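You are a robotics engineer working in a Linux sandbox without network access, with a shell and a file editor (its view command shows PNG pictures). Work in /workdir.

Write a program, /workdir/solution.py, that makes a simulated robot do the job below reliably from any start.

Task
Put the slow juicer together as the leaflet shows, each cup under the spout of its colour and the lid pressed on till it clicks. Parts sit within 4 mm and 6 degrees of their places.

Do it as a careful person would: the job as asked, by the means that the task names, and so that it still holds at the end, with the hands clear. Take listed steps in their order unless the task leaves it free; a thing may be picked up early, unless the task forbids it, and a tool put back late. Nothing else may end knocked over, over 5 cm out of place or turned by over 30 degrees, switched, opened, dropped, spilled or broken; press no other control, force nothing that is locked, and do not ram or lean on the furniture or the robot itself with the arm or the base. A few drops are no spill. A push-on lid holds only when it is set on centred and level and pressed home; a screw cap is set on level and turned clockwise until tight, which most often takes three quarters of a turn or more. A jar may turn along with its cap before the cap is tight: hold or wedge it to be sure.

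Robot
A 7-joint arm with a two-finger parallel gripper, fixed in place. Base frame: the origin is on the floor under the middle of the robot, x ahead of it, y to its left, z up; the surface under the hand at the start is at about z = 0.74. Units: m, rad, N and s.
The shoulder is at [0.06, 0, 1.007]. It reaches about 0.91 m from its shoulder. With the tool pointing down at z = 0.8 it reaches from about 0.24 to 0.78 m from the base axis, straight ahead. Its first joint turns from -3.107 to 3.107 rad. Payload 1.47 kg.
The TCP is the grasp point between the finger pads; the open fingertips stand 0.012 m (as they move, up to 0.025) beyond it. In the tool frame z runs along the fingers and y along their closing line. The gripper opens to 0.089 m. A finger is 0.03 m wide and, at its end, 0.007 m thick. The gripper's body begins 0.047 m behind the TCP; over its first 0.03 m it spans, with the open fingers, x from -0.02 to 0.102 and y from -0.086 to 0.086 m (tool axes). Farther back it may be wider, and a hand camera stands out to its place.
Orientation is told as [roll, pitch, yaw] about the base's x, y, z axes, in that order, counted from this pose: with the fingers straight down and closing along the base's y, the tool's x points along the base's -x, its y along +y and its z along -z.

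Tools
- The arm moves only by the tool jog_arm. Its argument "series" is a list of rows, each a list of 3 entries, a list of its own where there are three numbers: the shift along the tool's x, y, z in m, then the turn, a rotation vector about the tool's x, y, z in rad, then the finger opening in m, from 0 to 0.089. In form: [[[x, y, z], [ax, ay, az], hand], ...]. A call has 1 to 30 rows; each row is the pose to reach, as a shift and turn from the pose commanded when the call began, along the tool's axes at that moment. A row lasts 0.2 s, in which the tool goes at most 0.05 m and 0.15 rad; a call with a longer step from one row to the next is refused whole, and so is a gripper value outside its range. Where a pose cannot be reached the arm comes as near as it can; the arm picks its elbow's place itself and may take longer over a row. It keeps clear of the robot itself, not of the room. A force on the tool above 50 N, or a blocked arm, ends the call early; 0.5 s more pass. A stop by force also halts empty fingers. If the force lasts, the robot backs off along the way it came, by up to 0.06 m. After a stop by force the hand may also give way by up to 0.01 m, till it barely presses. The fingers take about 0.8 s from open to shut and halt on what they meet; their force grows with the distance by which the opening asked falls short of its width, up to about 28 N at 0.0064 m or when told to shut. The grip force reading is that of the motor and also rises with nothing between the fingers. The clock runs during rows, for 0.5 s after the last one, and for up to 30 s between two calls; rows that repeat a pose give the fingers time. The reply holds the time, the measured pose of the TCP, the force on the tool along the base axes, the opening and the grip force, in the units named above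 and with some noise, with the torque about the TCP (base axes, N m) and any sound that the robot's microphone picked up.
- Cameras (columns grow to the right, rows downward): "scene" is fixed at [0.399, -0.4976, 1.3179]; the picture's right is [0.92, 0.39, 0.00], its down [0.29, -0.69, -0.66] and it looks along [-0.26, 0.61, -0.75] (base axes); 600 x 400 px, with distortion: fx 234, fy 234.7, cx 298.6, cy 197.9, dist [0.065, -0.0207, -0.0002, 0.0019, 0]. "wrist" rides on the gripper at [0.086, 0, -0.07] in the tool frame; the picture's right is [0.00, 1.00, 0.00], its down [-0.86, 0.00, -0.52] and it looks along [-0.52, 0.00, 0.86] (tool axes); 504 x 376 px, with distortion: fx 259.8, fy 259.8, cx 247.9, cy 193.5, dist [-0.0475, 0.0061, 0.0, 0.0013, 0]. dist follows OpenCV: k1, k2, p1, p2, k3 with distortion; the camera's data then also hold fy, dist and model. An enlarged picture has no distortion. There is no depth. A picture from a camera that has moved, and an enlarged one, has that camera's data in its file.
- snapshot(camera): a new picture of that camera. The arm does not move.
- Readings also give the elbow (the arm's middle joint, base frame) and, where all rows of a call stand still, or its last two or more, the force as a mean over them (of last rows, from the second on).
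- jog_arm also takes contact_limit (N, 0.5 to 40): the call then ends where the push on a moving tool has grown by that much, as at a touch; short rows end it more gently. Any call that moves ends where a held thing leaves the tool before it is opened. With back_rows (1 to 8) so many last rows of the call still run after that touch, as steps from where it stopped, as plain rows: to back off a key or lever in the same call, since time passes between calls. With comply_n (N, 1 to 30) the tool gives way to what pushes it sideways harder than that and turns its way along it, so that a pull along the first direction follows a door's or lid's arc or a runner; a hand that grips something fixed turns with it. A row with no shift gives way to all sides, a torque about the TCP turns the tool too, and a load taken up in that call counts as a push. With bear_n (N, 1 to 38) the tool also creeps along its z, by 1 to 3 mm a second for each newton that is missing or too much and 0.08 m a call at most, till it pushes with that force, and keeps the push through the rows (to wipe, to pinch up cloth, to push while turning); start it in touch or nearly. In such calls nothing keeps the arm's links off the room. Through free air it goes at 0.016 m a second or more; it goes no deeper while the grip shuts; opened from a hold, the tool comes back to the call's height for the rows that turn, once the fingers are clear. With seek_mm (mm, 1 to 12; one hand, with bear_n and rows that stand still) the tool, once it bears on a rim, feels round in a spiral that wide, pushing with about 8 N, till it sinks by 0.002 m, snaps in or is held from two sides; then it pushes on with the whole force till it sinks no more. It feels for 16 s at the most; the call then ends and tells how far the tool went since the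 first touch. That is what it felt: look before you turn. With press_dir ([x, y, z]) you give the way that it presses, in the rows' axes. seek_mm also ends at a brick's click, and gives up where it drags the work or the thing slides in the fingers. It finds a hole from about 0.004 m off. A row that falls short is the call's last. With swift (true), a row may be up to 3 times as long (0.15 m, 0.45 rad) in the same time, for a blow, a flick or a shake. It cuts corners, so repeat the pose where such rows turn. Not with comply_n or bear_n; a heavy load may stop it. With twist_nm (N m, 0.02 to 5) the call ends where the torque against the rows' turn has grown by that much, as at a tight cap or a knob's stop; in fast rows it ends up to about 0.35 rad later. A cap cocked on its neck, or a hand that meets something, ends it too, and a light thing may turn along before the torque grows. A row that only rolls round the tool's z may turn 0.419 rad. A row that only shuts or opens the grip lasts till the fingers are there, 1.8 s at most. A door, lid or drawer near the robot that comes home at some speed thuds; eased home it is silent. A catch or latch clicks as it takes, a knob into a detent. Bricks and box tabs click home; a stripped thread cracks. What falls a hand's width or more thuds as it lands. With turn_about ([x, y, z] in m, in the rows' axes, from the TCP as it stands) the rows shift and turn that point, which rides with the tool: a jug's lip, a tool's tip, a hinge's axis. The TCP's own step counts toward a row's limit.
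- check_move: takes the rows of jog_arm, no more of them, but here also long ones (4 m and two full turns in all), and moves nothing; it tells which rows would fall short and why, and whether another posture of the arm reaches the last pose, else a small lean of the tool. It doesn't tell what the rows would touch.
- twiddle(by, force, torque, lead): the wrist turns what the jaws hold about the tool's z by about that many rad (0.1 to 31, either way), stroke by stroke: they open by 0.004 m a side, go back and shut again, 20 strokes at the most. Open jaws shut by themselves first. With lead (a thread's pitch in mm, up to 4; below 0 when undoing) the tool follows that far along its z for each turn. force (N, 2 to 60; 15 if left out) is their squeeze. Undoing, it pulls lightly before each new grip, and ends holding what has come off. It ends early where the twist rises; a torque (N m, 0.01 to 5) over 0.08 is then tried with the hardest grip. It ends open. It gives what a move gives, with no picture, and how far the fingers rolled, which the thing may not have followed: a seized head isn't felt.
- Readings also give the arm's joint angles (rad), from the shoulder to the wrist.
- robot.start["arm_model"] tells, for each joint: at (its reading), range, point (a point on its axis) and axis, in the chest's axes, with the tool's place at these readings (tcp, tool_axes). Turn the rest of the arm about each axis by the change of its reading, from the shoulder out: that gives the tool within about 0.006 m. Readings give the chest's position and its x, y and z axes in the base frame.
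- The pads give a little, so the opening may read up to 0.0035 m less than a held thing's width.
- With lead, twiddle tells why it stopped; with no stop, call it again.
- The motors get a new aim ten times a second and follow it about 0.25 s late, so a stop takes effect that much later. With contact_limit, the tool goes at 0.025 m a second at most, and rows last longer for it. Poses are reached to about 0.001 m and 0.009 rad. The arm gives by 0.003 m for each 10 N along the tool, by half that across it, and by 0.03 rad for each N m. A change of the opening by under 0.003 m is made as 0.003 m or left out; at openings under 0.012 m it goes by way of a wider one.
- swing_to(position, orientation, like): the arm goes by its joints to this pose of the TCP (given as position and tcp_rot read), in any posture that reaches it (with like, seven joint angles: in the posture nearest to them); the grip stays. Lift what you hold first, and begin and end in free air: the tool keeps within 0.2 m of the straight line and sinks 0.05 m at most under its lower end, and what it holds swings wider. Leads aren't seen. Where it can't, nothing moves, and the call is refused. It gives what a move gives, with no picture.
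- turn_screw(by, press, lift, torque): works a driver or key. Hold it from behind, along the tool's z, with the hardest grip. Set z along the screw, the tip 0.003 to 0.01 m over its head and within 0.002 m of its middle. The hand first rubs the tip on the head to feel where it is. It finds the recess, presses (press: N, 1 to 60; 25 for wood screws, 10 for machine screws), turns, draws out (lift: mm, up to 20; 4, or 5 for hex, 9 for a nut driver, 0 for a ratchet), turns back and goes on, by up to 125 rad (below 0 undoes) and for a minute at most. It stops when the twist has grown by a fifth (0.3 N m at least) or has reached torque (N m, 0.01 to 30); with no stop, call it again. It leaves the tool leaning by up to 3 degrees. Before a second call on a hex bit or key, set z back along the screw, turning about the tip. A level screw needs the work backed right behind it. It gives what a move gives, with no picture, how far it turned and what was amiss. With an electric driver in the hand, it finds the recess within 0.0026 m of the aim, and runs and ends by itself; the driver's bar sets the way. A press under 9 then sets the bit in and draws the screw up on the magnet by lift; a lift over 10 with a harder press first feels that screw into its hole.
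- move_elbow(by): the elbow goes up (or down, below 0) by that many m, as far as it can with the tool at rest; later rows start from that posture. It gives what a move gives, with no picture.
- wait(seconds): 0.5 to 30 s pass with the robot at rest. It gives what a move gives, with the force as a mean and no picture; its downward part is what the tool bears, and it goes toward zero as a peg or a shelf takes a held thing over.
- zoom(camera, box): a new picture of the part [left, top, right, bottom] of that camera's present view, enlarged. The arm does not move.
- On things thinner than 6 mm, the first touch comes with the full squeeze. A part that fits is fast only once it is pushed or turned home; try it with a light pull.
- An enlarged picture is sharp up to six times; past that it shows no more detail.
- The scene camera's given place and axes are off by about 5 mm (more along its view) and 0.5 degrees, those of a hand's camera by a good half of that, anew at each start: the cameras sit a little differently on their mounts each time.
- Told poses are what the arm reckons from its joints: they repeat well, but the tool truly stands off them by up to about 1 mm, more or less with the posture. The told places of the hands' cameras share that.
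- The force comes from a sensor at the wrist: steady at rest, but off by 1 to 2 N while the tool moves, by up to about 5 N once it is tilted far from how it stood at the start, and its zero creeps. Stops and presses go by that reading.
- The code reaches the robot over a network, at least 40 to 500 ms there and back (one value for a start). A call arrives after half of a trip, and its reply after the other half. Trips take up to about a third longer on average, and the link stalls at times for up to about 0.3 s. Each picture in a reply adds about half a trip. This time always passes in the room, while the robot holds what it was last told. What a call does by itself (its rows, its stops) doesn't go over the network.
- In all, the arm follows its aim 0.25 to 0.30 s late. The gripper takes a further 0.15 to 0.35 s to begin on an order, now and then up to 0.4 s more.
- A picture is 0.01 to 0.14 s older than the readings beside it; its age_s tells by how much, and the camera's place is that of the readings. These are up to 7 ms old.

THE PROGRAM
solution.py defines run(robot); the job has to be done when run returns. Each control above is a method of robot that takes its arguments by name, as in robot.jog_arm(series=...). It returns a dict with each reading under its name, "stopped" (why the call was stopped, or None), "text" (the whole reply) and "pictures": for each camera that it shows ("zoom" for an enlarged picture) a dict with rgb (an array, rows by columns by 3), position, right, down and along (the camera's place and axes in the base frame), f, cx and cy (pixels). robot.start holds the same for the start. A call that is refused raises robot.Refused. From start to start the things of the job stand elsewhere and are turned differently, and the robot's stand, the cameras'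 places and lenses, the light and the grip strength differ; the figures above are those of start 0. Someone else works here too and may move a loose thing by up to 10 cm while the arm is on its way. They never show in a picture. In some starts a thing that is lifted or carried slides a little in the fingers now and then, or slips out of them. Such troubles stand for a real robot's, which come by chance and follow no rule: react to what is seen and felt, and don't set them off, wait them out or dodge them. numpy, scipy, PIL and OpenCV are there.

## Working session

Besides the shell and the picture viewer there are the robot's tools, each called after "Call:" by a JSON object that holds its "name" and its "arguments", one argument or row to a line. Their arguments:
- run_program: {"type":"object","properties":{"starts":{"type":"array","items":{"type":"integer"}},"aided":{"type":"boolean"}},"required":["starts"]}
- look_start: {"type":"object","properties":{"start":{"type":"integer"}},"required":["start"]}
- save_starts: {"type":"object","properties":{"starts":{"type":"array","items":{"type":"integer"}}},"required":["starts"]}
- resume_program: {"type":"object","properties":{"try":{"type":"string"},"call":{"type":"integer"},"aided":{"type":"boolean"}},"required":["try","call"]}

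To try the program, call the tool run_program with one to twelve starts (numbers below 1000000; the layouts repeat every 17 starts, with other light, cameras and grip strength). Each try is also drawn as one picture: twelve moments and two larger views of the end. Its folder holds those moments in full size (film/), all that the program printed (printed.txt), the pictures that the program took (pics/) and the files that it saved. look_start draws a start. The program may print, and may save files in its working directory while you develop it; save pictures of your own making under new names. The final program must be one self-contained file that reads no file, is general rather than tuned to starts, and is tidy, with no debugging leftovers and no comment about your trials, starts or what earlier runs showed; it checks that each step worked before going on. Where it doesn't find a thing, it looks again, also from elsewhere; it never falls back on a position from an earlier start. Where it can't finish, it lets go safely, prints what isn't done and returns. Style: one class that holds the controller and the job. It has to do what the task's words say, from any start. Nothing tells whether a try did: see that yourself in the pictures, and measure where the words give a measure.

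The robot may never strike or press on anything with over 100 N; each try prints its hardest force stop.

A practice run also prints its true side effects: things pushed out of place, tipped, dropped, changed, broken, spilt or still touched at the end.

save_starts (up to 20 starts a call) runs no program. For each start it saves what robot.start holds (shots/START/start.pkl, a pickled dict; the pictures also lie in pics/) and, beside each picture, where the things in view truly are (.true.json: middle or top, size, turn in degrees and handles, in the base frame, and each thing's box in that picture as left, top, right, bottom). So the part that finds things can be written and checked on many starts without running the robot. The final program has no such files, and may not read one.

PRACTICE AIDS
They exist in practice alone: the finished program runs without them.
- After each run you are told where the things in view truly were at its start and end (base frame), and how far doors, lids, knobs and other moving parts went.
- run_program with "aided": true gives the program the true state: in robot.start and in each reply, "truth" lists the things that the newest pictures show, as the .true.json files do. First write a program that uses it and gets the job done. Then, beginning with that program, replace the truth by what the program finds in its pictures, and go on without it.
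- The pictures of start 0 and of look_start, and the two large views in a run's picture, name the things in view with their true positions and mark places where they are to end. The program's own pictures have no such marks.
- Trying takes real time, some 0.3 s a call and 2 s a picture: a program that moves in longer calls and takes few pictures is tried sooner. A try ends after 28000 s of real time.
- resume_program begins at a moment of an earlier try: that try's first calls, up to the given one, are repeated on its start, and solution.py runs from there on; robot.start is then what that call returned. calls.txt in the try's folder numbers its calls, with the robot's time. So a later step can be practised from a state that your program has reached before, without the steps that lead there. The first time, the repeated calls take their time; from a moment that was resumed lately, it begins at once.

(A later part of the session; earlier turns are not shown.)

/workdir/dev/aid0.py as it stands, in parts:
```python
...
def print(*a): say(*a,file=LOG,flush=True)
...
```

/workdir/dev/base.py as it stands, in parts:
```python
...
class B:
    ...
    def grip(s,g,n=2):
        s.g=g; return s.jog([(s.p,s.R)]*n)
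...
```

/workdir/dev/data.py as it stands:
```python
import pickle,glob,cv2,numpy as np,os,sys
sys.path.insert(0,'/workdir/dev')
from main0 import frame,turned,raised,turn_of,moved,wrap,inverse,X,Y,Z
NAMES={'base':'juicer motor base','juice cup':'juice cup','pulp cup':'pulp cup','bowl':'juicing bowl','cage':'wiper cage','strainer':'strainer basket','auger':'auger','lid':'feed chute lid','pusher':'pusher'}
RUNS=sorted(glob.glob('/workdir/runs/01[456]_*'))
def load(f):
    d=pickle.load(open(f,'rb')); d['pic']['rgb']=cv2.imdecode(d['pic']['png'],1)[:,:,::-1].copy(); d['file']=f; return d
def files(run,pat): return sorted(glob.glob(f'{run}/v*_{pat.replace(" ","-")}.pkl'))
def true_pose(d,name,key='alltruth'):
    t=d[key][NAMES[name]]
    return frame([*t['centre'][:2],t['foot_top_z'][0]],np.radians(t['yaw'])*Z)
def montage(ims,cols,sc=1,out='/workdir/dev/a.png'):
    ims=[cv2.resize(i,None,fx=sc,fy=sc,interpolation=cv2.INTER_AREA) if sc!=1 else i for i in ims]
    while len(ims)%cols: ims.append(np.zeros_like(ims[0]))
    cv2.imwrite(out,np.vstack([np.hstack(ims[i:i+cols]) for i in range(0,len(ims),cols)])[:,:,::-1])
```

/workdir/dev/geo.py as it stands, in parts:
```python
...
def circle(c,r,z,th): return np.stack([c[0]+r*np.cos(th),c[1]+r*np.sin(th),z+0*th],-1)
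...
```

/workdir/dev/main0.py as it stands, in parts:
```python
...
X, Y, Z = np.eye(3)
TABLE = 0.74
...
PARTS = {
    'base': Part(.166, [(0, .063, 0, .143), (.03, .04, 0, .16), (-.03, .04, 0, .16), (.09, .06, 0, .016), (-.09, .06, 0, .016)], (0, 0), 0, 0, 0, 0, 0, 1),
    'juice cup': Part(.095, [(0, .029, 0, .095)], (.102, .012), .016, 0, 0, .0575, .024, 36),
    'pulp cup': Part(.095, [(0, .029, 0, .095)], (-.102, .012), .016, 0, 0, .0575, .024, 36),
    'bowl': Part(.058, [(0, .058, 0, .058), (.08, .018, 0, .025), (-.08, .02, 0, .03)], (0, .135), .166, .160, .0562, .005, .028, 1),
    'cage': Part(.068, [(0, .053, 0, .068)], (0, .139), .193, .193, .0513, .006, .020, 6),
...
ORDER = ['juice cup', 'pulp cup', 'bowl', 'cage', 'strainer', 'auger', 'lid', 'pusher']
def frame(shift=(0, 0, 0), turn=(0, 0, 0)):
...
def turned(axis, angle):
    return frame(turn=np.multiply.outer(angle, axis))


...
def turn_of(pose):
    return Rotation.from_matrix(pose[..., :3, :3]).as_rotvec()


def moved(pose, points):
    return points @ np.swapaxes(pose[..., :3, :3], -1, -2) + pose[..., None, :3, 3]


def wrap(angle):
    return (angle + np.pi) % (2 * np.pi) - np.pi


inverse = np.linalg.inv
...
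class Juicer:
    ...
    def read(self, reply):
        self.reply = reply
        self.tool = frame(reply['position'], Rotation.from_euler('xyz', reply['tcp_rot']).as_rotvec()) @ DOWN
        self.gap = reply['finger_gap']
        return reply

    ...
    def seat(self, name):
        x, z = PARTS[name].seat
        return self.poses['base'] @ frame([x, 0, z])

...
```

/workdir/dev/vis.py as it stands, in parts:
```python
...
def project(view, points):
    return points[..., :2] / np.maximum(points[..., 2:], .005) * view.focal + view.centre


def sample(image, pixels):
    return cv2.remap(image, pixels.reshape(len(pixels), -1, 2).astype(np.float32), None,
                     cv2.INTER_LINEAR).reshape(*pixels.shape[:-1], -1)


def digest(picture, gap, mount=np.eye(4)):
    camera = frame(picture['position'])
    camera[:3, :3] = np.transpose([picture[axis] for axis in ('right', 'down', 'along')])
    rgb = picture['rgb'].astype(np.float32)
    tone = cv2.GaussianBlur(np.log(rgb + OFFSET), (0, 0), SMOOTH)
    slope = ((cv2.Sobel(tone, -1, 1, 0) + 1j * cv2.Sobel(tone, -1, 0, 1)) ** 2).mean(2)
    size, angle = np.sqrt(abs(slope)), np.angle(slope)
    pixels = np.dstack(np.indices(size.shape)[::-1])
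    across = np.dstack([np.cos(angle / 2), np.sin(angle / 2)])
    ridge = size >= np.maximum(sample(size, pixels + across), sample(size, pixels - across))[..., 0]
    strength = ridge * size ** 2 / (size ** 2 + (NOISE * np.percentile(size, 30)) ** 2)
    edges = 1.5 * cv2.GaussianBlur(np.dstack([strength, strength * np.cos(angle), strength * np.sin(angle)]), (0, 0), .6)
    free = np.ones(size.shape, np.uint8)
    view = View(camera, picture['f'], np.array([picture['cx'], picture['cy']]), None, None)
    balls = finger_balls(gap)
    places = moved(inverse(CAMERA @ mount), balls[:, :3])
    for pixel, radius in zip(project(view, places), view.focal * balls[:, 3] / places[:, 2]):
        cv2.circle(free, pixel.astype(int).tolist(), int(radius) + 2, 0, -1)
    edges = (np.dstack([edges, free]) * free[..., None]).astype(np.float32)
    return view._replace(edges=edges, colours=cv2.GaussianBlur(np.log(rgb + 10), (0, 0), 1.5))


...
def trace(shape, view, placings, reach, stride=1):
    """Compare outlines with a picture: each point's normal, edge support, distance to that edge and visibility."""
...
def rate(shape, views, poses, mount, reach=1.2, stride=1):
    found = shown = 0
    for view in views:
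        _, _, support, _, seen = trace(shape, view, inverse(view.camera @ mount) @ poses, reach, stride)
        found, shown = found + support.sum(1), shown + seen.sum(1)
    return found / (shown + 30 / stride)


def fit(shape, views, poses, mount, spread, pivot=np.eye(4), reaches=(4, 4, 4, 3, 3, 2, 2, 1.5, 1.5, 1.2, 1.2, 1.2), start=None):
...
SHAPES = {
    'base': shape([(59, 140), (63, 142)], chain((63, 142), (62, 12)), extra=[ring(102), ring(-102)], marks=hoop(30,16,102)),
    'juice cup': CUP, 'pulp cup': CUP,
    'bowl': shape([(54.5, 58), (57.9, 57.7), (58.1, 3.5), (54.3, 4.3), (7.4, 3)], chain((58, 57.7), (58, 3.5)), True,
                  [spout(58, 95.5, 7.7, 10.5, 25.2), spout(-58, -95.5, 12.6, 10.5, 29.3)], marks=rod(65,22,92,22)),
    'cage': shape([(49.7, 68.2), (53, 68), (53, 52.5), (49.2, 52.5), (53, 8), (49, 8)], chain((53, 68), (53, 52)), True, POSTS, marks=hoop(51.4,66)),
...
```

View /workdir/dev/a.png

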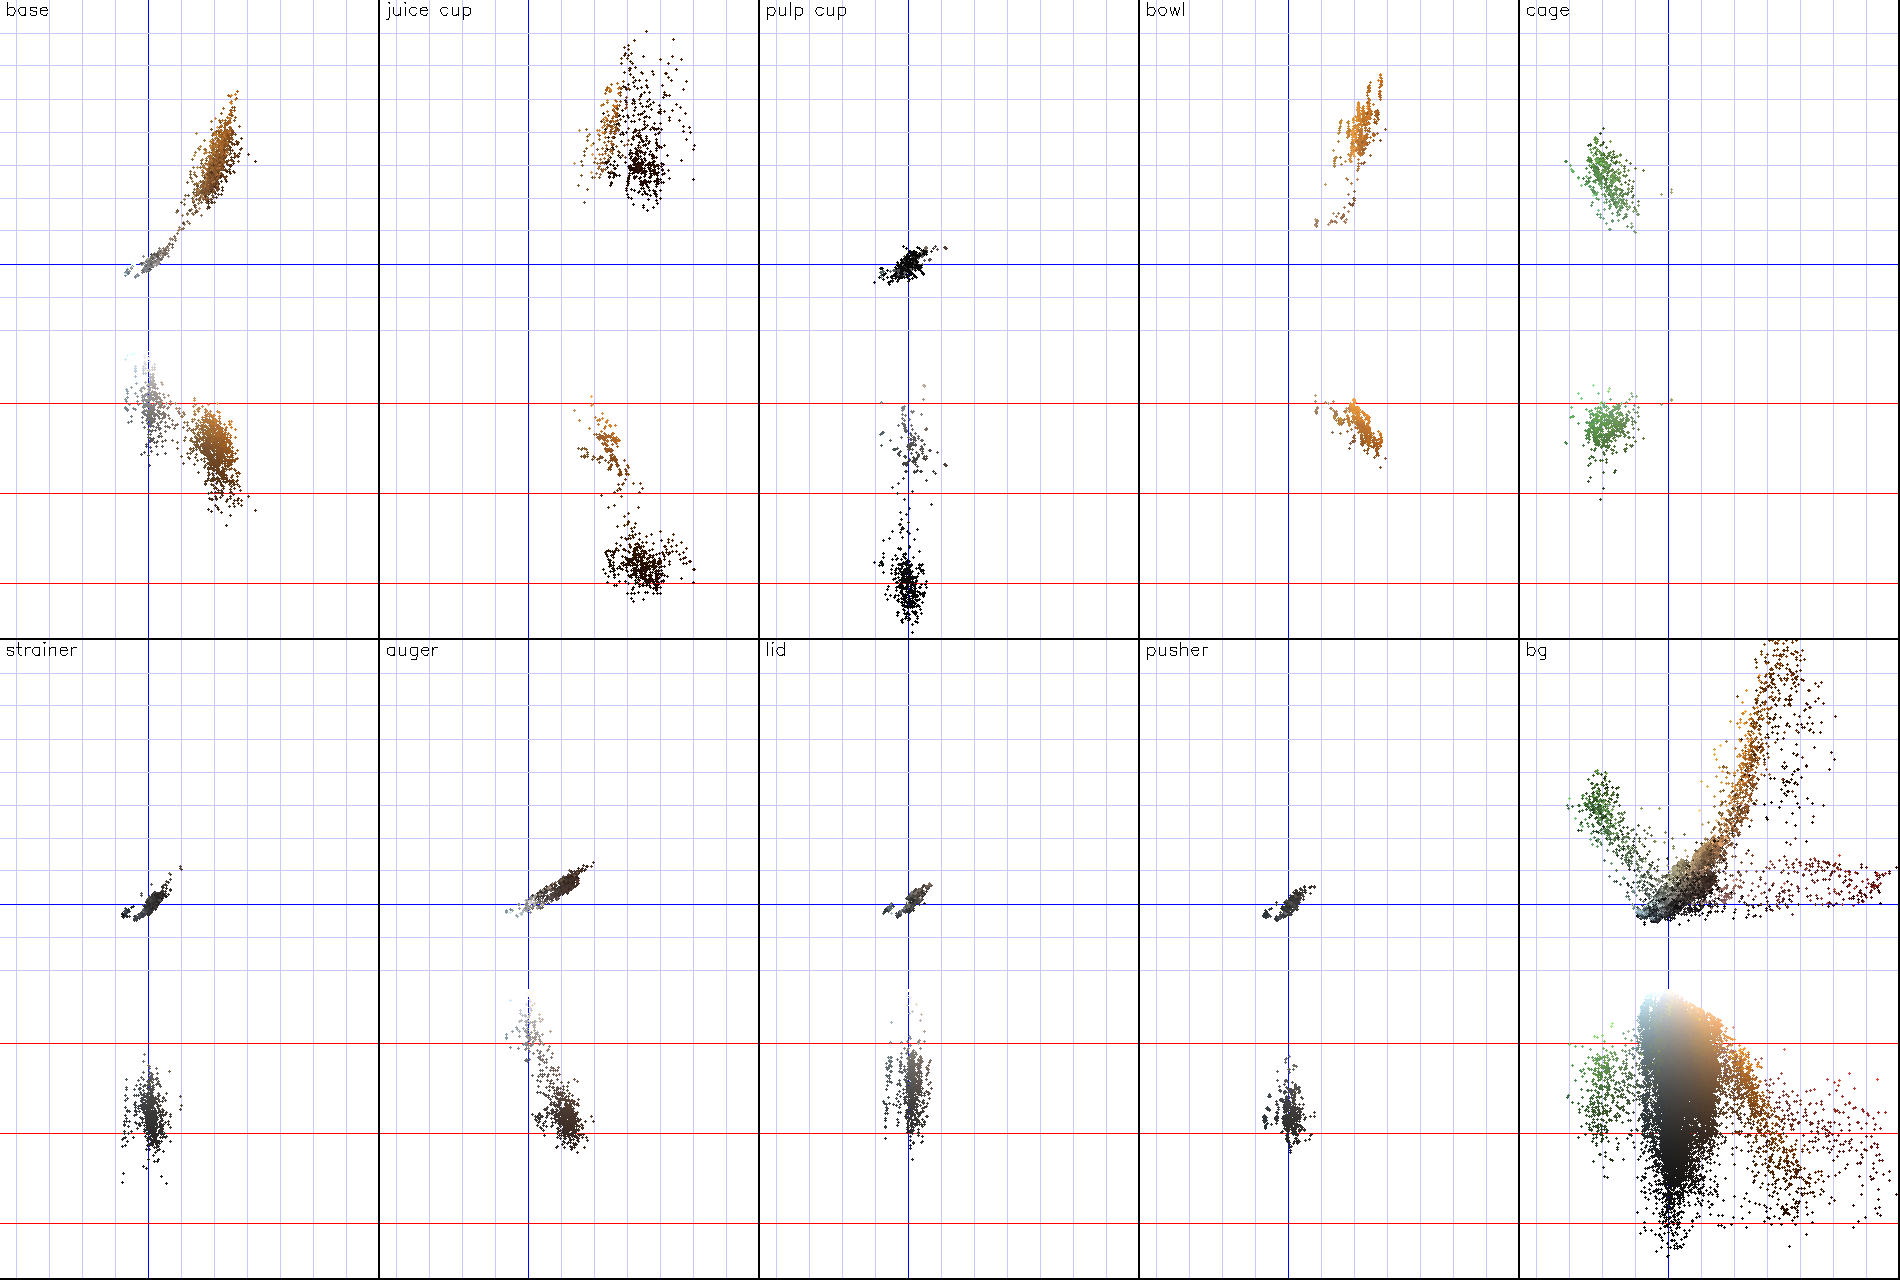

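```bash
cd /workdir/dev && python - <<'E'
s=open('vis.py').read()
s=s.replace("""    return view._replace(edges=edges, colours=cv2.GaussianBlur(np.log(rgb + 10), (0, 0), 1.5))""",
"""    colours = cv2.GaussianBlur(np.log(rgb + 10), (0, 0), 1.5) @ [[1, 0, .1], [-1, 1, .1], [0, -1, .1]]
    return view._replace(edges=edges, colours=np.dstack([colours, free]).astype(np.float32))""")
s+='''
ORANGE, GREEN = [(.28, .45, 0), (1, 3, 2)], [(-1, .3, 0), (-.2, 2, 2)]
BROWN, GREY, BLACK = [(.1, .03, 0), (.4, .2, 1.36)], [(-.16, -.12, 0), (.14, .11, 1.47)], [(-.16, -.12, 0), (.12, .1, 1.36)]
COLOUR = {'base': ORANGE, 'juice cup': ORANGE, 'pulp cup': GREY, 'bowl': ORANGE, 'cage': GREEN, 'strainer': BLACK, 'auger': BROWN, 'lid': GREY, 'pusher': BLACK}
FOLDS = {'base': 1, 'bowl': 1, 'cage': 6}
from main0 import PARTS, TABLE


def tint(name, views, poses, mount):
    low, high = np.array(COLOUR[name])
    hits = shown = 0
    for view in views:
        colours = sample(view.colours, project(view, moved(inverse(view.camera @ mount) @ poses, SHAPES[name].marks)))
        excess = np.maximum(low - colours[..., :3], colours[..., :3] - high).max(-1)
        hits, shown = hits + (np.clip(1 - excess / .06, 0, 1) * colours[..., 3]).sum(1), shown + colours[..., 3].sum(1)
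    return (hits + .5) / (shown + 1)


def merit(name, views, poses, mount, reach=1.2, stride=1):
    return np.concatenate([rate(SHAPES[name], views, some, mount, reach, stride) * (.4 + .6 * tint(name, views, some, mount))
                           for some in np.array_split(poses, len(poses) // 500 + 1)])


def best(poses, merits, count):
    return poses[np.argsort(-merits)[:count]]


def search(name, views, mount, known):
    part, found = PARTS[name], []
    for view in views:
        camera = view.camera @ mount
        pixels = np.mgrid[0:504:5, 0:376:5].reshape(2, -1).T
        rays = np.c_[(pixels - view.centre) / view.focal, np.ones(len(pixels))] @ camera[:3, :3].T
        places = camera[:3, 3] + rays * (TABLE + .7 * part.height - camera[2, 3]) / rays[:, 2:]
        places[:, 2] = TABLE + .003
        keep = np.hypot(places[:, 0], places[:, 1]) < .95
        for other, pose in known.items():
            keep &= np.linalg.norm((places - pose[:3, 3])[:, :2], axis=1) > PARTS[other].solids[0][1] + part.solids[0][1] - .02
        poses = frame(places[keep])
        rates = np.concatenate([rate(SHAPES[name], [view], some, mount, 2.5, 4) for some in np.array_split(poses, 16)])
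        found.append(best(poses, rates, 40 if name in FOLDS else 300))
    poses = (np.vstack(found)[:, None] @ turned(Z, np.arange(0, 36 // part.folds) * np.pi / 18)).reshape(-1, 4, 4)
    poses = best(poses, merit(name, views, poses, mount, 2.5, 4), 30)
    poses = fit(SHAPES[name], views, poses, mount, [.005, .005, .003, 0, 0, .1], reaches=(3, 3, 2, 2, 1.5, 1.2))[0]
    merits = merit(name, views, poses, mount)
    return poses, merits
'''
open('vis.py','w').write(s)
E
cat > t6.py <<'E'
from data import *
from vis import *
import time
for r in RUNS[int(sys.argv[1])::2]:
    ds=[load(f) for f in files(r,'survey')[:4]]; views=[digest(d['pic'],d['gap']) for d in ds]; known={}; t=time.time(); row=[]
    for n in ['base','juice cup','cage','strainer','lid','bowl','auger','pulp cup','pusher']:
        p,m=search(n,views,np.eye(4),known); k=m.argmax(); known[n]=p[k]; tp=true_pose(ds[-1],n)
        far=np.linalg.norm((p-p[k])[:,:2,3],axis=1)>.02
        e=np.linalg.norm((p[k]-tp)[:2,3])*1e3; fo=PARTS[n].folds
        dy=np.degrees(wrap(turn_of(inverse(tp)@p[k])[2]*fo)/fo)
        row.append(f"{n[:5]} {m[k]:.2f}/{m[far].max() if far.any() else 0:.2f} e{e:.0f}"+(f" y{dy:.0f}" if n in FOLDS else '')+(' !!' if e>10 else ''))
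    print(r[-2:],' | '.join(row),round(time.time()-t),flush=True)
E
export OMP_NUM_THREADS=1 OPENBLAS_NUM_THREADS=1; python t6.py 0 > o0.txt & python t6.py 1 > o1.txt; wait; cat o0.txt o1.txt
```

```text
20 base 0.35/0.14 e3 y-1 | juice 0.35/0.17 e3 | cage 0.28/0.00 e4 y-2 | strai 0.41/0.12 e5 | lid 0.28/0.16 e4 | bowl 0.32/0.00 e6 y-1 | auger 0.26/0.07 e3 | pulp  0.41/0.18 e6 | pushe 0.30/0.14 e4 28
18 base 0.38/0.14 e1 y-0 | juice 0.33/0.16 e1 | cage 0.30/0.00 e2 y-2 | strai 0.40/0.11 e1 | lid 0.30/0.13 e1 | bowl 0.28/0.08 e1 y-0 | auger 0.31/0.06 e0 | pulp  0.39/0.21 e1 | pushe 0.30/0.21 e0 27
21 base 0.41/0.14 e2 y-0 | juice 0.40/0.17 e1 | cage 0.31/0.00 e3 y0 | strai 0.44/0.10 e2 | lid 0.34/0.12 e2 | bowl 0.26/0.09 e2 y0 | auger 0.28/0.08 e2 | pulp  0.41/0.21 e2 | pushe 0.37/0.17 e2 26
23 base 0.45/0.20 e5 y0 | juice 0.45/0.15 e5 | cage 0.30/0.00 e6 y0 | strai 0.40/0.12 e6 | lid 0.28/0.11 e6 | bowl 0.32/0.07 e7 y-0 | auger 0.33/0.07 e6 | pulp  0.35/0.21 e6 | pushe 0.33/0.15 e5 27
25 base 0.40/0.21 e4 y-1 | juice 0.35/0.17 e3 | cage 0.32/0.00 e4 y-0 | strai 0.53/0.09 e4 | lid 0.35/0.14 e3 | bowl 0.35/0.00 e4 y-0 | auger 0.30/0.06 e2 | pulp  0.40/0.24 e3 | pushe 0.41/0.18 e3 28
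27 base 0.34/0.13 e4 y-1 | juice 0.38/0.14 e4 | cage 0.35/0.00 e4 y0 | strai 0.37/0.12 e4 | lid 0.26/0.00 e3 | bowl 0.27/0.08 e4 y-1 | auger 0.32/0.08 e3 | pulp  0.31/0.23 e3 | pushe 0.33/0.21 e3 27
29 base 0.43/0.20 e2 y0 | juice 0.34/0.14 e1 | cage 0.30/0.00 e3 y1 | strai 0.37/0.10 e3 | lid 0.28/0.13 e2 | bowl 0.30/0.06 e4 y-0 | auger 0.24/0.09 e2 | pulp  0.32/0.22 e3 | pushe 0.31/0.18 e1 28
31 base 0.33/0.24 e4 y0 | juice 0.37/0.16 e5 | cage 0.28/0.00 e4 y-1 | strai 0.42/0.11 e5 | lid 0.28/0.15 e5 | bowl 0.32/0.00 e5 y-0 | auger 0.23/0.07 e4 | pulp  0.37/0.18 e3 | pushe 0.30/0.19 e4 29
34 base 0.40/0.14 e4 y-1 | juice 0.25/0.12 e6 | cage 0.27/0.00 e4 y-0 | strai 0.41/0.09 e5 | lid 0.30/0.12 e5 | bowl 0.22/0.10 e5 y-1 | auger 0.23/0.11 e5 | pulp  0.25/0.19 e6 | pushe 0.33/0.12 e6 28
33 base 0.44/0.25 e8 y0 | juice 0.43/0.16 e8 | cage 0.27/0.00 e9 y1 | strai 0.44/0.12 e9 | lid 0.26/0.08 e8 | bowl 0.25/0.07 e9 y0 | auger 0.30/0.05 e8 | pulp  0.38/0.21 e8 | pushe 0.35/0.17 e8 28
19 base 0.39/0.16 e4 y1 | juice 0.42/0.17 e5 | cage 0.27/0.00 e6 y-2 | strai 0.42/0.11 e4 | lid 0.36/0.18 e5 | bowl 0.36/0.00 e6 y-0 | auger 0.33/0.06 e5 | pulp  0.42/0.22 e4 | pushe 0.33/0.21 e4 27
22 base 0.45/0.23 e3 y1 | juice 0.33/0.16 e2 | cage 0.30/0.00 e3 y0 | strai 0.48/0.11 e2 | lid 0.30/0.13 e3 | bowl 0.32/0.00 e3 y0 | auger 0.34/0.07 e1 | pulp  0.39/0.21 e1 | pushe 0.34/0.18 e1 26
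24 base 0.44/0.14 e4 y-0 | juice 0.41/0.14 e3 | cage 0.32/0.00 e5 y1 | strai 0.44/0.11 e3 | lid 0.32/0.12 e4 | bowl 0.29/0.00 e4 y-0 | auger 0.28/0.09 e3 | pulp  0.35/0.21 e4 | pushe 0.34/0.16 e3 27
26 base 0.41/0.30 e5 y0 | juice 0.49/0.16 e4 | cage 0.28/0.00 e5 y-0 | strai 0.51/0.13 e4 | lid 0.34/0.15 e5 | bowl 0.36/0.00 e5 y0 | auger 0.38/0.06 e4 | pulp  0.38/0.24 e5 | pushe 0.37/0.20 e3 27
28 base 0.41/0.16 e4 y-1 | juice 0.34/0.15 e4 | cage 0.30/0.00 e4 y-1 | strai 0.41/0.09 e5 | lid 0.25/0.15 e5 | bowl 0.28/0.08 e5 y-0 | auger 0.33/0.10 e5 | pulp  0.34/0.20 e5 | pushe 0.32/0.19 e6 28
30 base 0.35/0.17 e3 y1 | juice 0.36/0.16 e3 | cage 0.24/0.00 e3 y12 | strai 0.37/0.10 e3 | lid 0.27/0.11 e2 | bowl 0.30/0.00 e2 y0 | auger 0.24/0.08 e3 | pulp  0.38/0.22 e2 | pushe 0.25/0.18 e4 29
32 base 0.40/0.19 e7 y-0 | juice 0.32/0.13 e6 | cage 0.34/0.00 e8 y0 | strai 0.33/0.12 e8 | lid 0.26/0.12 e7 | bowl 0.32/0.09 e9 y1 | auger 0.25/0.08 e7 | pulp  0.30/0.22 e9 | pushe 0.30/0.19 e7 28
50 base 0.47/0.27 e2 y-0 | juice 0.40/0.15 e3 | cage 0.29/0.00 e5 y-0 | strai 0.38/0.11 e3 | lid 0.28/0.09 e2 | bowl 0.19/0.08 e3 y-0 | auger 0.32/0.07 e2 | pulp  0.37/0.21 e4 | pushe 0.40/0.17 e2 28
```

```bash
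cd /workdir/dev && cat >> vis.py <<'E'


rng = np.random.default_rng(0)


def refine(name, views, pose, mount, spread, pivot=np.eye(4)):
    steps = rng.normal(size=(400, 6)) * rng.uniform(.3, 1.3, (400, 1))
    steps[0] = 0
    change = steps * spread
    poses = pose @ pivot @ frame(change[:, :3], change[:, 3:]) @ inverse(pivot)
    steps = np.vstack([steps[:1], best(steps, merit(name, views, poses, mount, 3, 3), 9)])
    poses, _, steps = fit(SHAPES[name], views, np.repeat(pose[None], 10, 0), mount, spread, pivot, start=steps)
    merits = merit(name, views, poses, mount)
    k = np.argmax(merits - .002 * (steps ** 2).sum(1))
    return poses[k], merits[k]


def overlay(d, name, view, pose, mount, text=''):
    im = d['pic']['rgb'].copy(); placing = (inverse(view.camera @ mount) @ pose)[None]
    pts, _, sup, _, seen = trace(SHAPES[name], view, placing, 1.2)
    for p, s, ok in zip(project(view, moved(placing, pts))[0], sup[0], seen[0]):
        if ok: cv2.circle(im, (int(p[0] * 16), int(p[1] * 16)), 16, (0, 255, 0) if s > .35 else (255, 0, 255), -1, cv2.LINE_AA, 4)
    cv2.putText(im, d['file'].split('start')[-1][:-4] + ' ' + text, (3, 12), 0, .42, (255, 255, 0)); return im
E
cat > t7.py <<'E'
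from data import *
from vis import *
import time
from main0 import ORDER
res=[]; rs=np.random.default_rng(1)
for r in RUNS[int(sys.argv[1])::2]:
    ds=[load(f) for f in files(r,'calib')]; views=[digest(d['pic'],d['gap']) for d in ds]; tb=true_pose(ds[-1],'base')
    p,m,s=fit(SHAPES['base'],views,tb[None],np.eye(4),[.005,.005,.003,0,0,.05]+[.002]*3+[.006]*3,reaches=[6]*3+[4]*4+[3]*3+[2]*4+[1.2]*6); base,m=p[0],m[0]
    for n in ORDER:
        part=PARTS[n]
        for f in files(r,n+'_*'):
            tag=f[:-4].split('_')[-1]
            d=load(f)
            if NAMES[n] not in d['truth'] or tag=='lying': continue
            v=digest(d['pic'],d['gap'],m); tp=true_pose(d,n); t=d['truth'][NAMES[n]]
            if tag=='look':
                p0=frame(rs.normal(size=3)*[.003,.003,.002])@tp@turned(Z,rs.normal()*.05); p,q=refine(n,[v],p0,m,[.005,.005,.003,0,0,.1]); last=p; lv=v
            elif tag=='near':
                p,q=refine(n,[v],last,m,[.002,.002,.001,0,0,.03]); grip=inverse(p)@d['tool']
            elif tag=='after':
                p0=base@frame([part.seat[0],0,part.seat[1]]); p0[:3,:3]=tp[:3,:3]; p,q=refine(n,[v],p0,m,[.0015,.0015,.004,.01,.01,.03])
            else:
                p0=d['tool']@inverse(grip); piv=frame(grip[:3,3])@turned(Z,np.arctan2(-grip[0,1],grip[1,1]))
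                p,q=refine(n,[v],p0,m,[.001,.0015,.004,.015,.02,.03] if tag=='lift' else [.0007,.0007,.004,.005,.01,.03],piv); grip=inverse(p)@d['tool']
            c=moved(p,part.height/2*Z[None])[0]; e=(c-t['centre'])*1e3; eb=(base-tb)[:3,3]*1e3; fo=part.folds
            dy=np.degrees(wrap((np.arctan2(p[1,0],p[0,0])-np.radians(t['yaw']))*fo)/fo) if n in FOLDS else 0
            res.append(dict(f=f,n=n,tag=tag,e=e,eb=eb,dy=dy,tilt=np.degrees(np.arccos(min(p[2,2],1))),ttilt=t['tilt'],q=q,p=p,m=m))
pickle.dump(res,open(f'res{sys.argv[1]}.pkl','wb'))
E
cat > t8.py <<'E'
from data import *
from main0 import ORDER
res=pickle.load(open('res0.pkl','rb'))+pickle.load(open('res1.pkl','rb'))
for n in ORDER:
    for tag in 'look near lift hover low down after'.split():
        R=[r for r in res if r['n']==n and r['tag']==tag and r['q']>.0]
        if not R: continue
        e=np.array([r['e']-r['eb']*(tag in('hover','low','down','after')) for r in R]); h=np.hypot(e[:,0],e[:,1]); q=np.array([r['q'] for r in R]); dy=np.abs([r['dy'] for r in R]); dt=np.array([abs(r['tilt']-r['ttilt']) for r in R])
        print(f"{n:9s} {tag:5s} n{len(R)} xy med {np.median(h):.1f} top {np.sort(h)[-3:].round(1)} z med {np.median(e[:,2]):.1f} rng {e[:,2].min():.1f} {e[:,2].max():.1f} | yaw {np.median(dy):.1f} {dy.max():.1f} tilt {np.median(dt):.1f} {dt.max():.1f} | q med {np.median(q):.2f} low {np.sort(q)[:3].round(2)}")
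E
export OMP_NUM_THREADS=1 OPENBLAS_NUM_THREADS=1; time (python t7.py 0 & python t7.py 1; wait); python t8.py
```

```text
juice cup look  n21 xy med 0.7 top [1.2 1.3 1.7] z med 0.5 rng -0.7 1.6 | yaw 0.0 0.0 tilt 0.0 0.0 | q med 0.47 low [0.42 0.42 0.45]
juice cup near  n20 xy med 0.9 top [ 1.9 31.1 89.4] z med 1.2 rng -0.4 2.1 | yaw 0.0 0.0 tilt 0.0 0.0 | q med 0.47 low [0.01 0.01 0.4 ]
juice cup lift  n18 xy med 0.9 top [1.4 1.6 1.8] z med 0.9 rng -0.3 1.8 | yaw 0.0 0.0 tilt 0.3 0.6 | q med 0.45 low [0.37 0.41 0.42]
juice cup hover n18 xy med 1.2 top [1.9 2.  2.1] z med 0.2 rng -0.5 0.9 | yaw 0.0 0.0 tilt 0.4 0.9 | q med 0.46 low [0.31 0.44 0.44]
juice cup low   n18 xy med 1.3 top [2.  2.4 2.8] z med 0.2 rng -0.4 1.0 | yaw 0.0 0.0 tilt 0.4 1.0 | q med 0.46 low [0.24 0.43 0.43]
juice cup down  n18 xy med 1.7 top [3.  3.1 3.2] z med 0.4 rng -0.1 1.3 | yaw 0.0 0.0 tilt 0.7 2.2 | q med 0.43 low [0.38 0.38 0.4 ]
juice cup after n18 xy med 1.4 top [1.8 1.8 2.3] z med 0.8 rng -0.3 1.4 | yaw 0.0 0.0 tilt 1.0 1.2 | q med 0.51 low [0.45 0.45 0.46]
pulp cup  look  n19 xy med 0.7 top [1.1 1.1 1.1] z med 0.7 rng -0.6 1.6 | yaw 0.0 0.0 tilt 0.0 0.0 | q med 0.44 low [0.39 0.39 0.4 ]
pulp cup  near  n18 xy med 0.7 top [1.3 1.4 1.6] z med 1.1 rng -0.1 2.0 | yaw 0.0 0.0 tilt 0.0 0.0 | q med 0.39 low [0.33 0.36 0.37]
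pulp cup  lift  n18 xy med 0.9 top [1.5 1.6 2.3] z med 0.7 rng -0.8 2.2 | yaw 0.0 0.0 tilt 0.4 0.6 | q med 0.39 low [0.29 0.35 0.37]
pulp cup  hover n18 xy med 1.0 top [2.  2.  2.2] z med 0.4 rng -0.3 1.0 | yaw 0.0 0.0 tilt 0.5 0.8 | q med 0.43 low [0.35 0.37 0.38]
pulp cup  low   n18 xy med 1.4 top [2.  2.5 3.1] z med 0.4 rng 0.1 1.1 | yaw 0.0 0.0 tilt 0.4 0.9 | q med 0.44 low [0.35 0.37 0.4 ]
pulp cup  down  n18 xy med 1.9 top [2.6 2.6 3.6] z med 0.4 rng -0.6 1.1 | yaw 0.0 0.0 tilt 0.7 1.1 | q med 0.42 low [0.36 0.38 0.39]
pulp cup  after n18 xy med 1.4 top [1.7 1.8 3.3] z med 0.8 rng 0.4 1.7 | yaw 0.0 0.0 tilt 0.9 1.2 | q med 0.51 low [0.47 0.48 0.49]
bowl      look  n20 xy med 0.9 top [1.6 1.7 1.8] z med 0.1 rng -0.9 1.0 | yaw 0.3 0.9 tilt 0.0 0.0 | q med 0.29 low [0.15 0.15 0.16]
bowl      near  n19 xy med 0.8 top [ 1.7  1.7 37.2] z med 0.5 rng -0.6 1.5 | yaw 0.7 1.9 tilt 0.0 0.0 | q med 0.21 low [0.01 0.15 0.15]
bowl      lift  n18 xy med 0.9 top [1.4 1.5 2. ] z med 0.5 rng -0.5 1.3 | yaw 0.7 2.9 tilt 0.4 0.8 | q med 0.24 low [0.12 0.14 0.15]
bowl      hover n18 xy med 0.9 top [1.6 1.7 1.7] z med 0.0 rng -0.7 0.6 | yaw 0.8 3.3 tilt 0.3 0.7 | q med 0.20 low [0.1  0.16 0.17]
bowl      down  n18 xy med 1.1 top [1.9 2.2 4.8] z med -0.2 rng -2.8 2.4 | yaw 0.9 2.9 tilt 0.4 0.7 | q med 0.16 low [0.13 0.13 0.14]
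bowl      after n18 xy med 1.0 top [1.4 1.7 1.9] z med -0.4 rng -1.2 3.5 | yaw 0.6 1.7 tilt 0.3 0.5 | q med 0.26 low [0.19 0.23 0.23]
cage      look  n21 xy med 0.7 top [1.2 1.5 2.2] z med -0.2 rng -1.2 1.2 | yaw 0.2 0.6 tilt 0.0 0.0 | q med 0.40 low [0.35 0.38 0.39]
cage      near  n21 xy med 0.8 top [  1.3   1.6 101.2] z med 0.1 rng -0.9 1.8 | yaw 0.2 0.9 tilt 0.0 0.0 | q med 0.36 low [0.04 0.33 0.33]
cage      lift  n19 xy med 0.7 top [1.3 1.4 1.5] z med 0.6 rng -1.1 1.9 | yaw 0.3 1.1 tilt 0.4 0.8 | q med 0.36 low [0.29 0.33 0.33]
cage      hover n18 xy med 1.1 top [1.5 1.7 2.7] z med 0.4 rng -1.0 1.1 | yaw 0.3 0.9 tilt 0.4 0.7 | q med 0.34 low [0.27 0.29 0.3 ]
cage      down  n18 xy med 0.9 top [1.5 1.6 2.2] z med -0.1 rng -0.9 1.2 | yaw 0.3 0.5 tilt 0.5 0.7 | q med 0.31 low [0.23 0.26 0.28]
cage      after n18 xy med 0.6 top [1.3 1.6 1.7] z med -0.6 rng -1.4 0.1 | yaw 0.3 0.6 tilt 0.2 0.3 | q med 0.33 low [0.31 0.31 0.31]
strainer  look  n18 xy med 0.8 top [1.  1.5 2. ] z med -0.0 rng -0.9 1.4 | yaw 0.0 0.0 tilt 0.0 0.0 | q med 0.49 low [0.45 0.45 0.46]
strainer  near  n18 xy med 0.7 top [1.3 1.3 1.7] z med 0.5 rng -0.6 1.4 | yaw 0.0 0.0 tilt 0.0 0.0 | q med 0.40 low [0.29 0.33 0.34]
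strainer  lift  n18 xy med 0.8 top [1.3 1.5 1.6] z med 0.8 rng -0.2 2.3 | yaw 0.0 0.0 tilt 0.5 0.8 | q med 0.36 low [0.3  0.32 0.33]
strainer  hover n18 xy med 0.8 top [1.7 1.8 1.9] z med 0.5 rng -0.2 1.1 | yaw 0.0 0.0 tilt 0.4 1.0 | q med 0.33 low [0.26 0.26 0.27]
strainer  down  n18 xy med 1.2 top [1.6 1.9 2.2] z med 0.4 rng -0.3 1.3 | yaw 0.0 0.0 tilt 0.5 1.0 | q med 0.31 low [0.23 0.26 0.26]
strainer  after n18 xy med 0.7 top [1.1 1.2 1.3] z med -0.3 rng -0.9 0.2 | yaw 0.0 0.0 tilt 0.1 0.3 | q med 0.44 low [0.39 0.4  0.41]
auger     look  n19 xy med 0.5 top [1.1 1.2 1.6] z med 0.8 rng -0.3 1.5 | yaw 0.0 0.0 tilt 0.0 0.0 | q med 0.37 low [0.28 0.32 0.33]
auger     near  n19 xy med 0.5 top [0.8 1.1 1.4] z med 1.0 rng 0.2 2.2 | yaw 0.0 0.0 tilt 0.0 0.0 | q med 0.36 low [0.19 0.28 0.32]
auger     lift  n18 xy med 0.7 top [1.  1.2 1.4] z med 0.9 rng -0.1 2.3 | yaw 0.0 0.0 tilt 0.4 0.6 | q med 0.34 low [0.16 0.25 0.28]
auger     hover n18 xy med 0.8 top [1.5 1.8 2.2] z med 0.3 rng -0.4 1.0 | yaw 0.0 0.0 tilt 0.5 1.1 | q med 0.29 low [0.14 0.21 0.25]
auger     down  n18 xy med 1.0 top [1.6 1.7 1.8] z med 0.3 rng -0.3 0.7 | yaw 0.0 0.0 tilt 0.4 0.9 | q med 0.27 low [0.14 0.19 0.23]
auger     after n18 xy med 0.9 top [1.4 1.4 1.9] z med 1.6 rng 0.5 2.1 | yaw 0.0 0.0 tilt 0.2 0.5 | q med 0.34 low [0.29 0.3  0.31]
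lid       look  n19 xy med 0.7 top [1.4 1.7 4.7] z med 0.7 rng -2.0 1.7 | yaw 0.0 0.0 tilt 0.0 4.0 | q med 0.31 low [0.21 0.28 0.3 ]
lid       near  n19 xy med 0.8 top [1.2 1.3 3.9] z med 1.0 rng -1.0 2.3 | yaw 0.0 0.0 tilt 0.0 4.0 | q med 0.29 low [0.17 0.27 0.27]
lid       lift  n18 xy med 0.6 top [1.3 1.4 1.4] z med 0.7 rng -0.6 2.1 | yaw 0.0 0.0 tilt 0.2 0.5 | q med 0.28 low [0.22 0.22 0.24]
lid       hover n18 xy med 0.8 top [1.3 1.6 1.8] z med 0.1 rng -0.8 1.1 | yaw 0.0 0.0 tilt 0.4 0.7 | q med 0.20 low [0.18 0.18 0.18]
lid       low   n18 xy med 0.9 top [1.4 1.5 1.6] z med -0.0 rng -0.6 0.7 | yaw 0.0 0.0 tilt 0.5 0.8 | q med 0.22 low [0.18 0.19 0.2 ]
lid       down  n18 xy med 0.8 top [1.3 1.4 1.7] z med 0.0 rng -0.7 0.9 | yaw 0.0 0.0 tilt 0.3 1.7 | q med 0.22 low [0.18 0.19 0.19]
lid       after n18 xy med 0.6 top [1.1 1.2 1.2] z med -0.8 rng -1.3 -0.6 | yaw 0.0 0.0 tilt 0.2 0.3 | q med 0.28 low [0.23 0.24 0.25]
pusher    look  n19 xy med 0.6 top [1.2 1.6 1.7] z med -0.2 rng -1.2 1.0 | yaw 0.0 0.0 tilt 0.0 0.0 | q med 0.43 low [0.38 0.38 0.39]
pusher    near  n19 xy med 0.7 top [ 1.2  1.7 93.9] z med 0.4 rng -0.6 1.5 | yaw 0.0 0.0 tilt 0.0 0.0 | q med 0.40 low [0.01 0.35 0.35]
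pusher    lift  n18 xy med 0.5 top [0.9 0.9 1.3] z med 0.4 rng -0.7 1.8 | yaw 0.0 0.0 tilt 0.3 0.7 | q med 0.35 low [0.28 0.3  0.31]
pusher    hover n17 xy med 0.6 top [1.2 1.6 2. ] z med -0.1 rng -0.9 0.9 | yaw 0.0 0.0 tilt 0.3 0.5 | q med 0.27 low [0.22 0.23 0.23]
pusher    down  n17 xy med 0.7 top [1.2 1.8 2. ] z med 0.1 rng -0.8 0.6 | yaw 0.0 0.0 tilt 0.4 0.6 | q med 0.29 low [0.18 0.21 0.23]
pusher    after n17 xy med 0.7 top [1.1 1.4 1.7] z med -0.4 rng -1.1 0.3 | yaw 0.0 0.0 tilt 0.3 0.7 | q med 0.31 low [0.25 0.25 0.26]
real	0m45.121s
user	1m28.436s
sys	0m0.915s
```

```bash
cd /workdir/dev && cat > t9.py <<'E'
from data import *
from vis import *
res=pickle.load(open('res0.pkl','rb'))+pickle.load(open('res1.pkl','rb'))
R=[r for r in res if eval(sys.argv[1])]; R.sort(key=lambda r:eval(sys.argv[2])); ims=[]
for r in R[:int(sys.argv[3])]:
    d=load(r['f']); v=digest(d['pic'],d['gap'],r['m']); ims.append(overlay(d,r['n'],v,r['p'],r['m'],f"q{r['q']:.2f} dy{r['dy']:.1f} {r['e'].round(1)}"))
montage(ims,int(sys.argv[4]),float(sys.argv[5]))
E
python t9.py "r['n']=='bowl' and r['tag'] in ('lift','hover') and r['q']>.05" "-abs(r['dy'])" 9 3 1.25
```

```text
(no output)
```

View /workdir/dev/a.png

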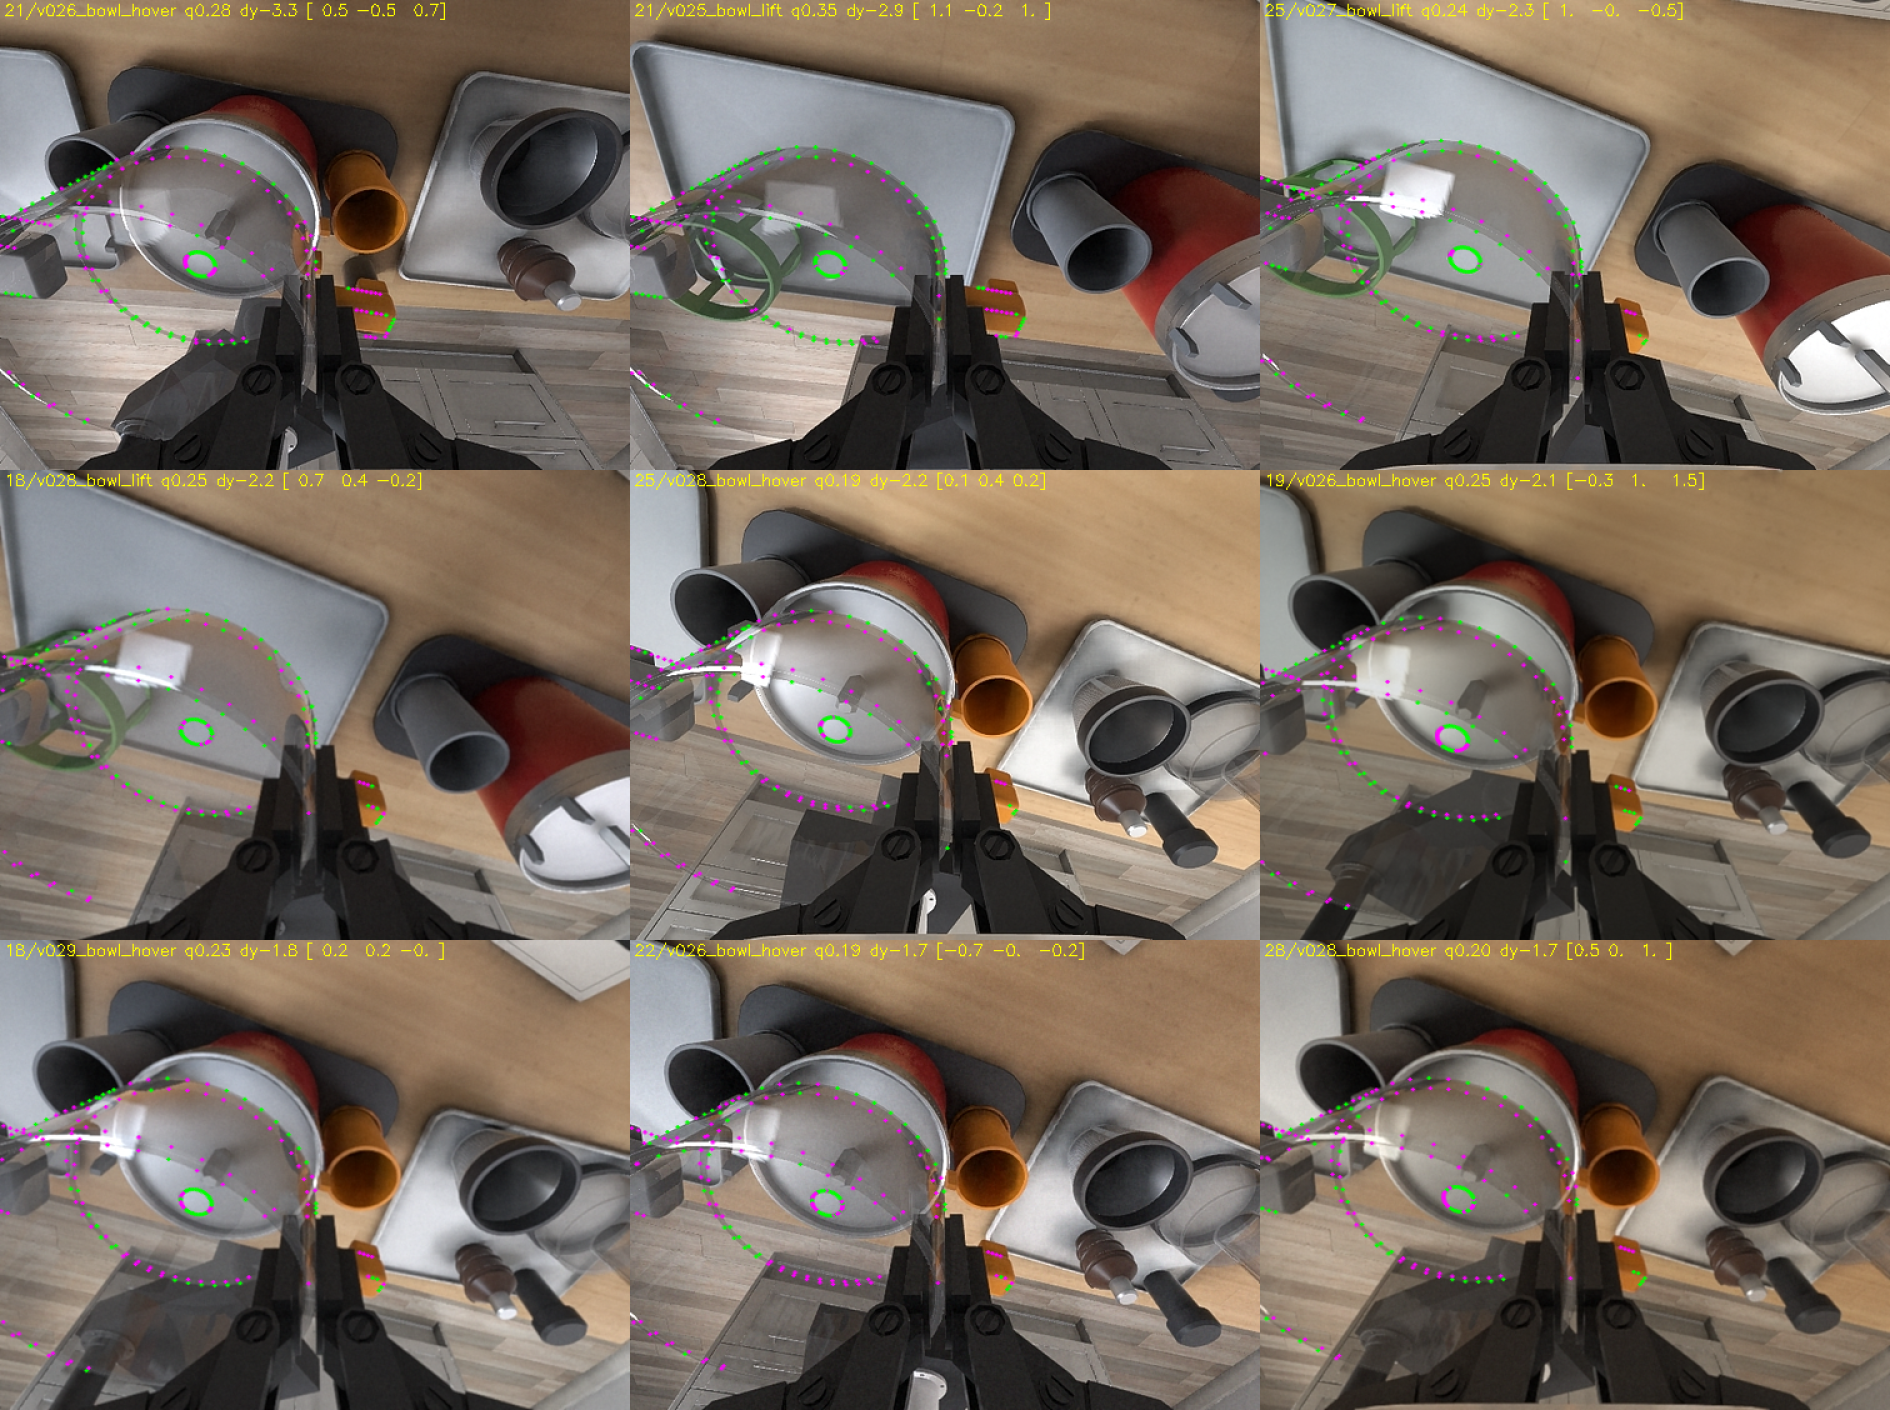

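```bash
cd /workdir/dev && cat > t10.py <<'E'
from data import *
from vis import *
res=pickle.load(open('res0.pkl','rb'))+pickle.load(open('res1.pkl','rb'))
R=[r for r in res if r['n']=='bowl' and r['tag'] in('look','near','lift','after') and r['q']>.1]; ims=[]
rs=np.random.default_rng(3)
for side in (1,-1):
  k=0
  for i in rs.permutation(len(R)):
    r=R[i]; d=load(r['f']); v=digest(d['pic'],d['gap'],r['m']); p=r['p']@turned(Z,-np.radians(r['dy'])); pl=inverse(v.camera@r['m'])@p
    c=moved(pl,np.array([[side*.077,0,.018]])); px=project(v,c)[0]; h=v.focal*.034/c[0,2]
    if sample(v.edges,px[None,None])[0,0,3]<.9 or min(px)<30 or px[0]>470: continue
    s=150/h; M=np.array([[s,0,150-s*px[0]],[0,s,150-s*px[1]]]); im=cv2.warpAffine(d['pic']['rgb'],M,(300,300),flags=cv2.INTER_CUBIC)
    im=np.clip((im.astype(float)-30)*1.5,0,255).astype(np.uint8)
    pts,_,sup,_,seen=trace(SHAPES['bowl'],v,pl[None],1.2)
    for q,ok,pp in zip(project(v,moved(pl,pts[0])),seen[0],pts[0]):
        if ok and np.hypot(*pp[:2])>.06: cv2.circle(im,tuple((M@np.r_[q,1]).astype(int)),1,(0,255,0),-1)
    ims.append(im); k+=1
    if k==12: break
montage(ims,6)
E
python t10.py
```

```text
(no output)
```

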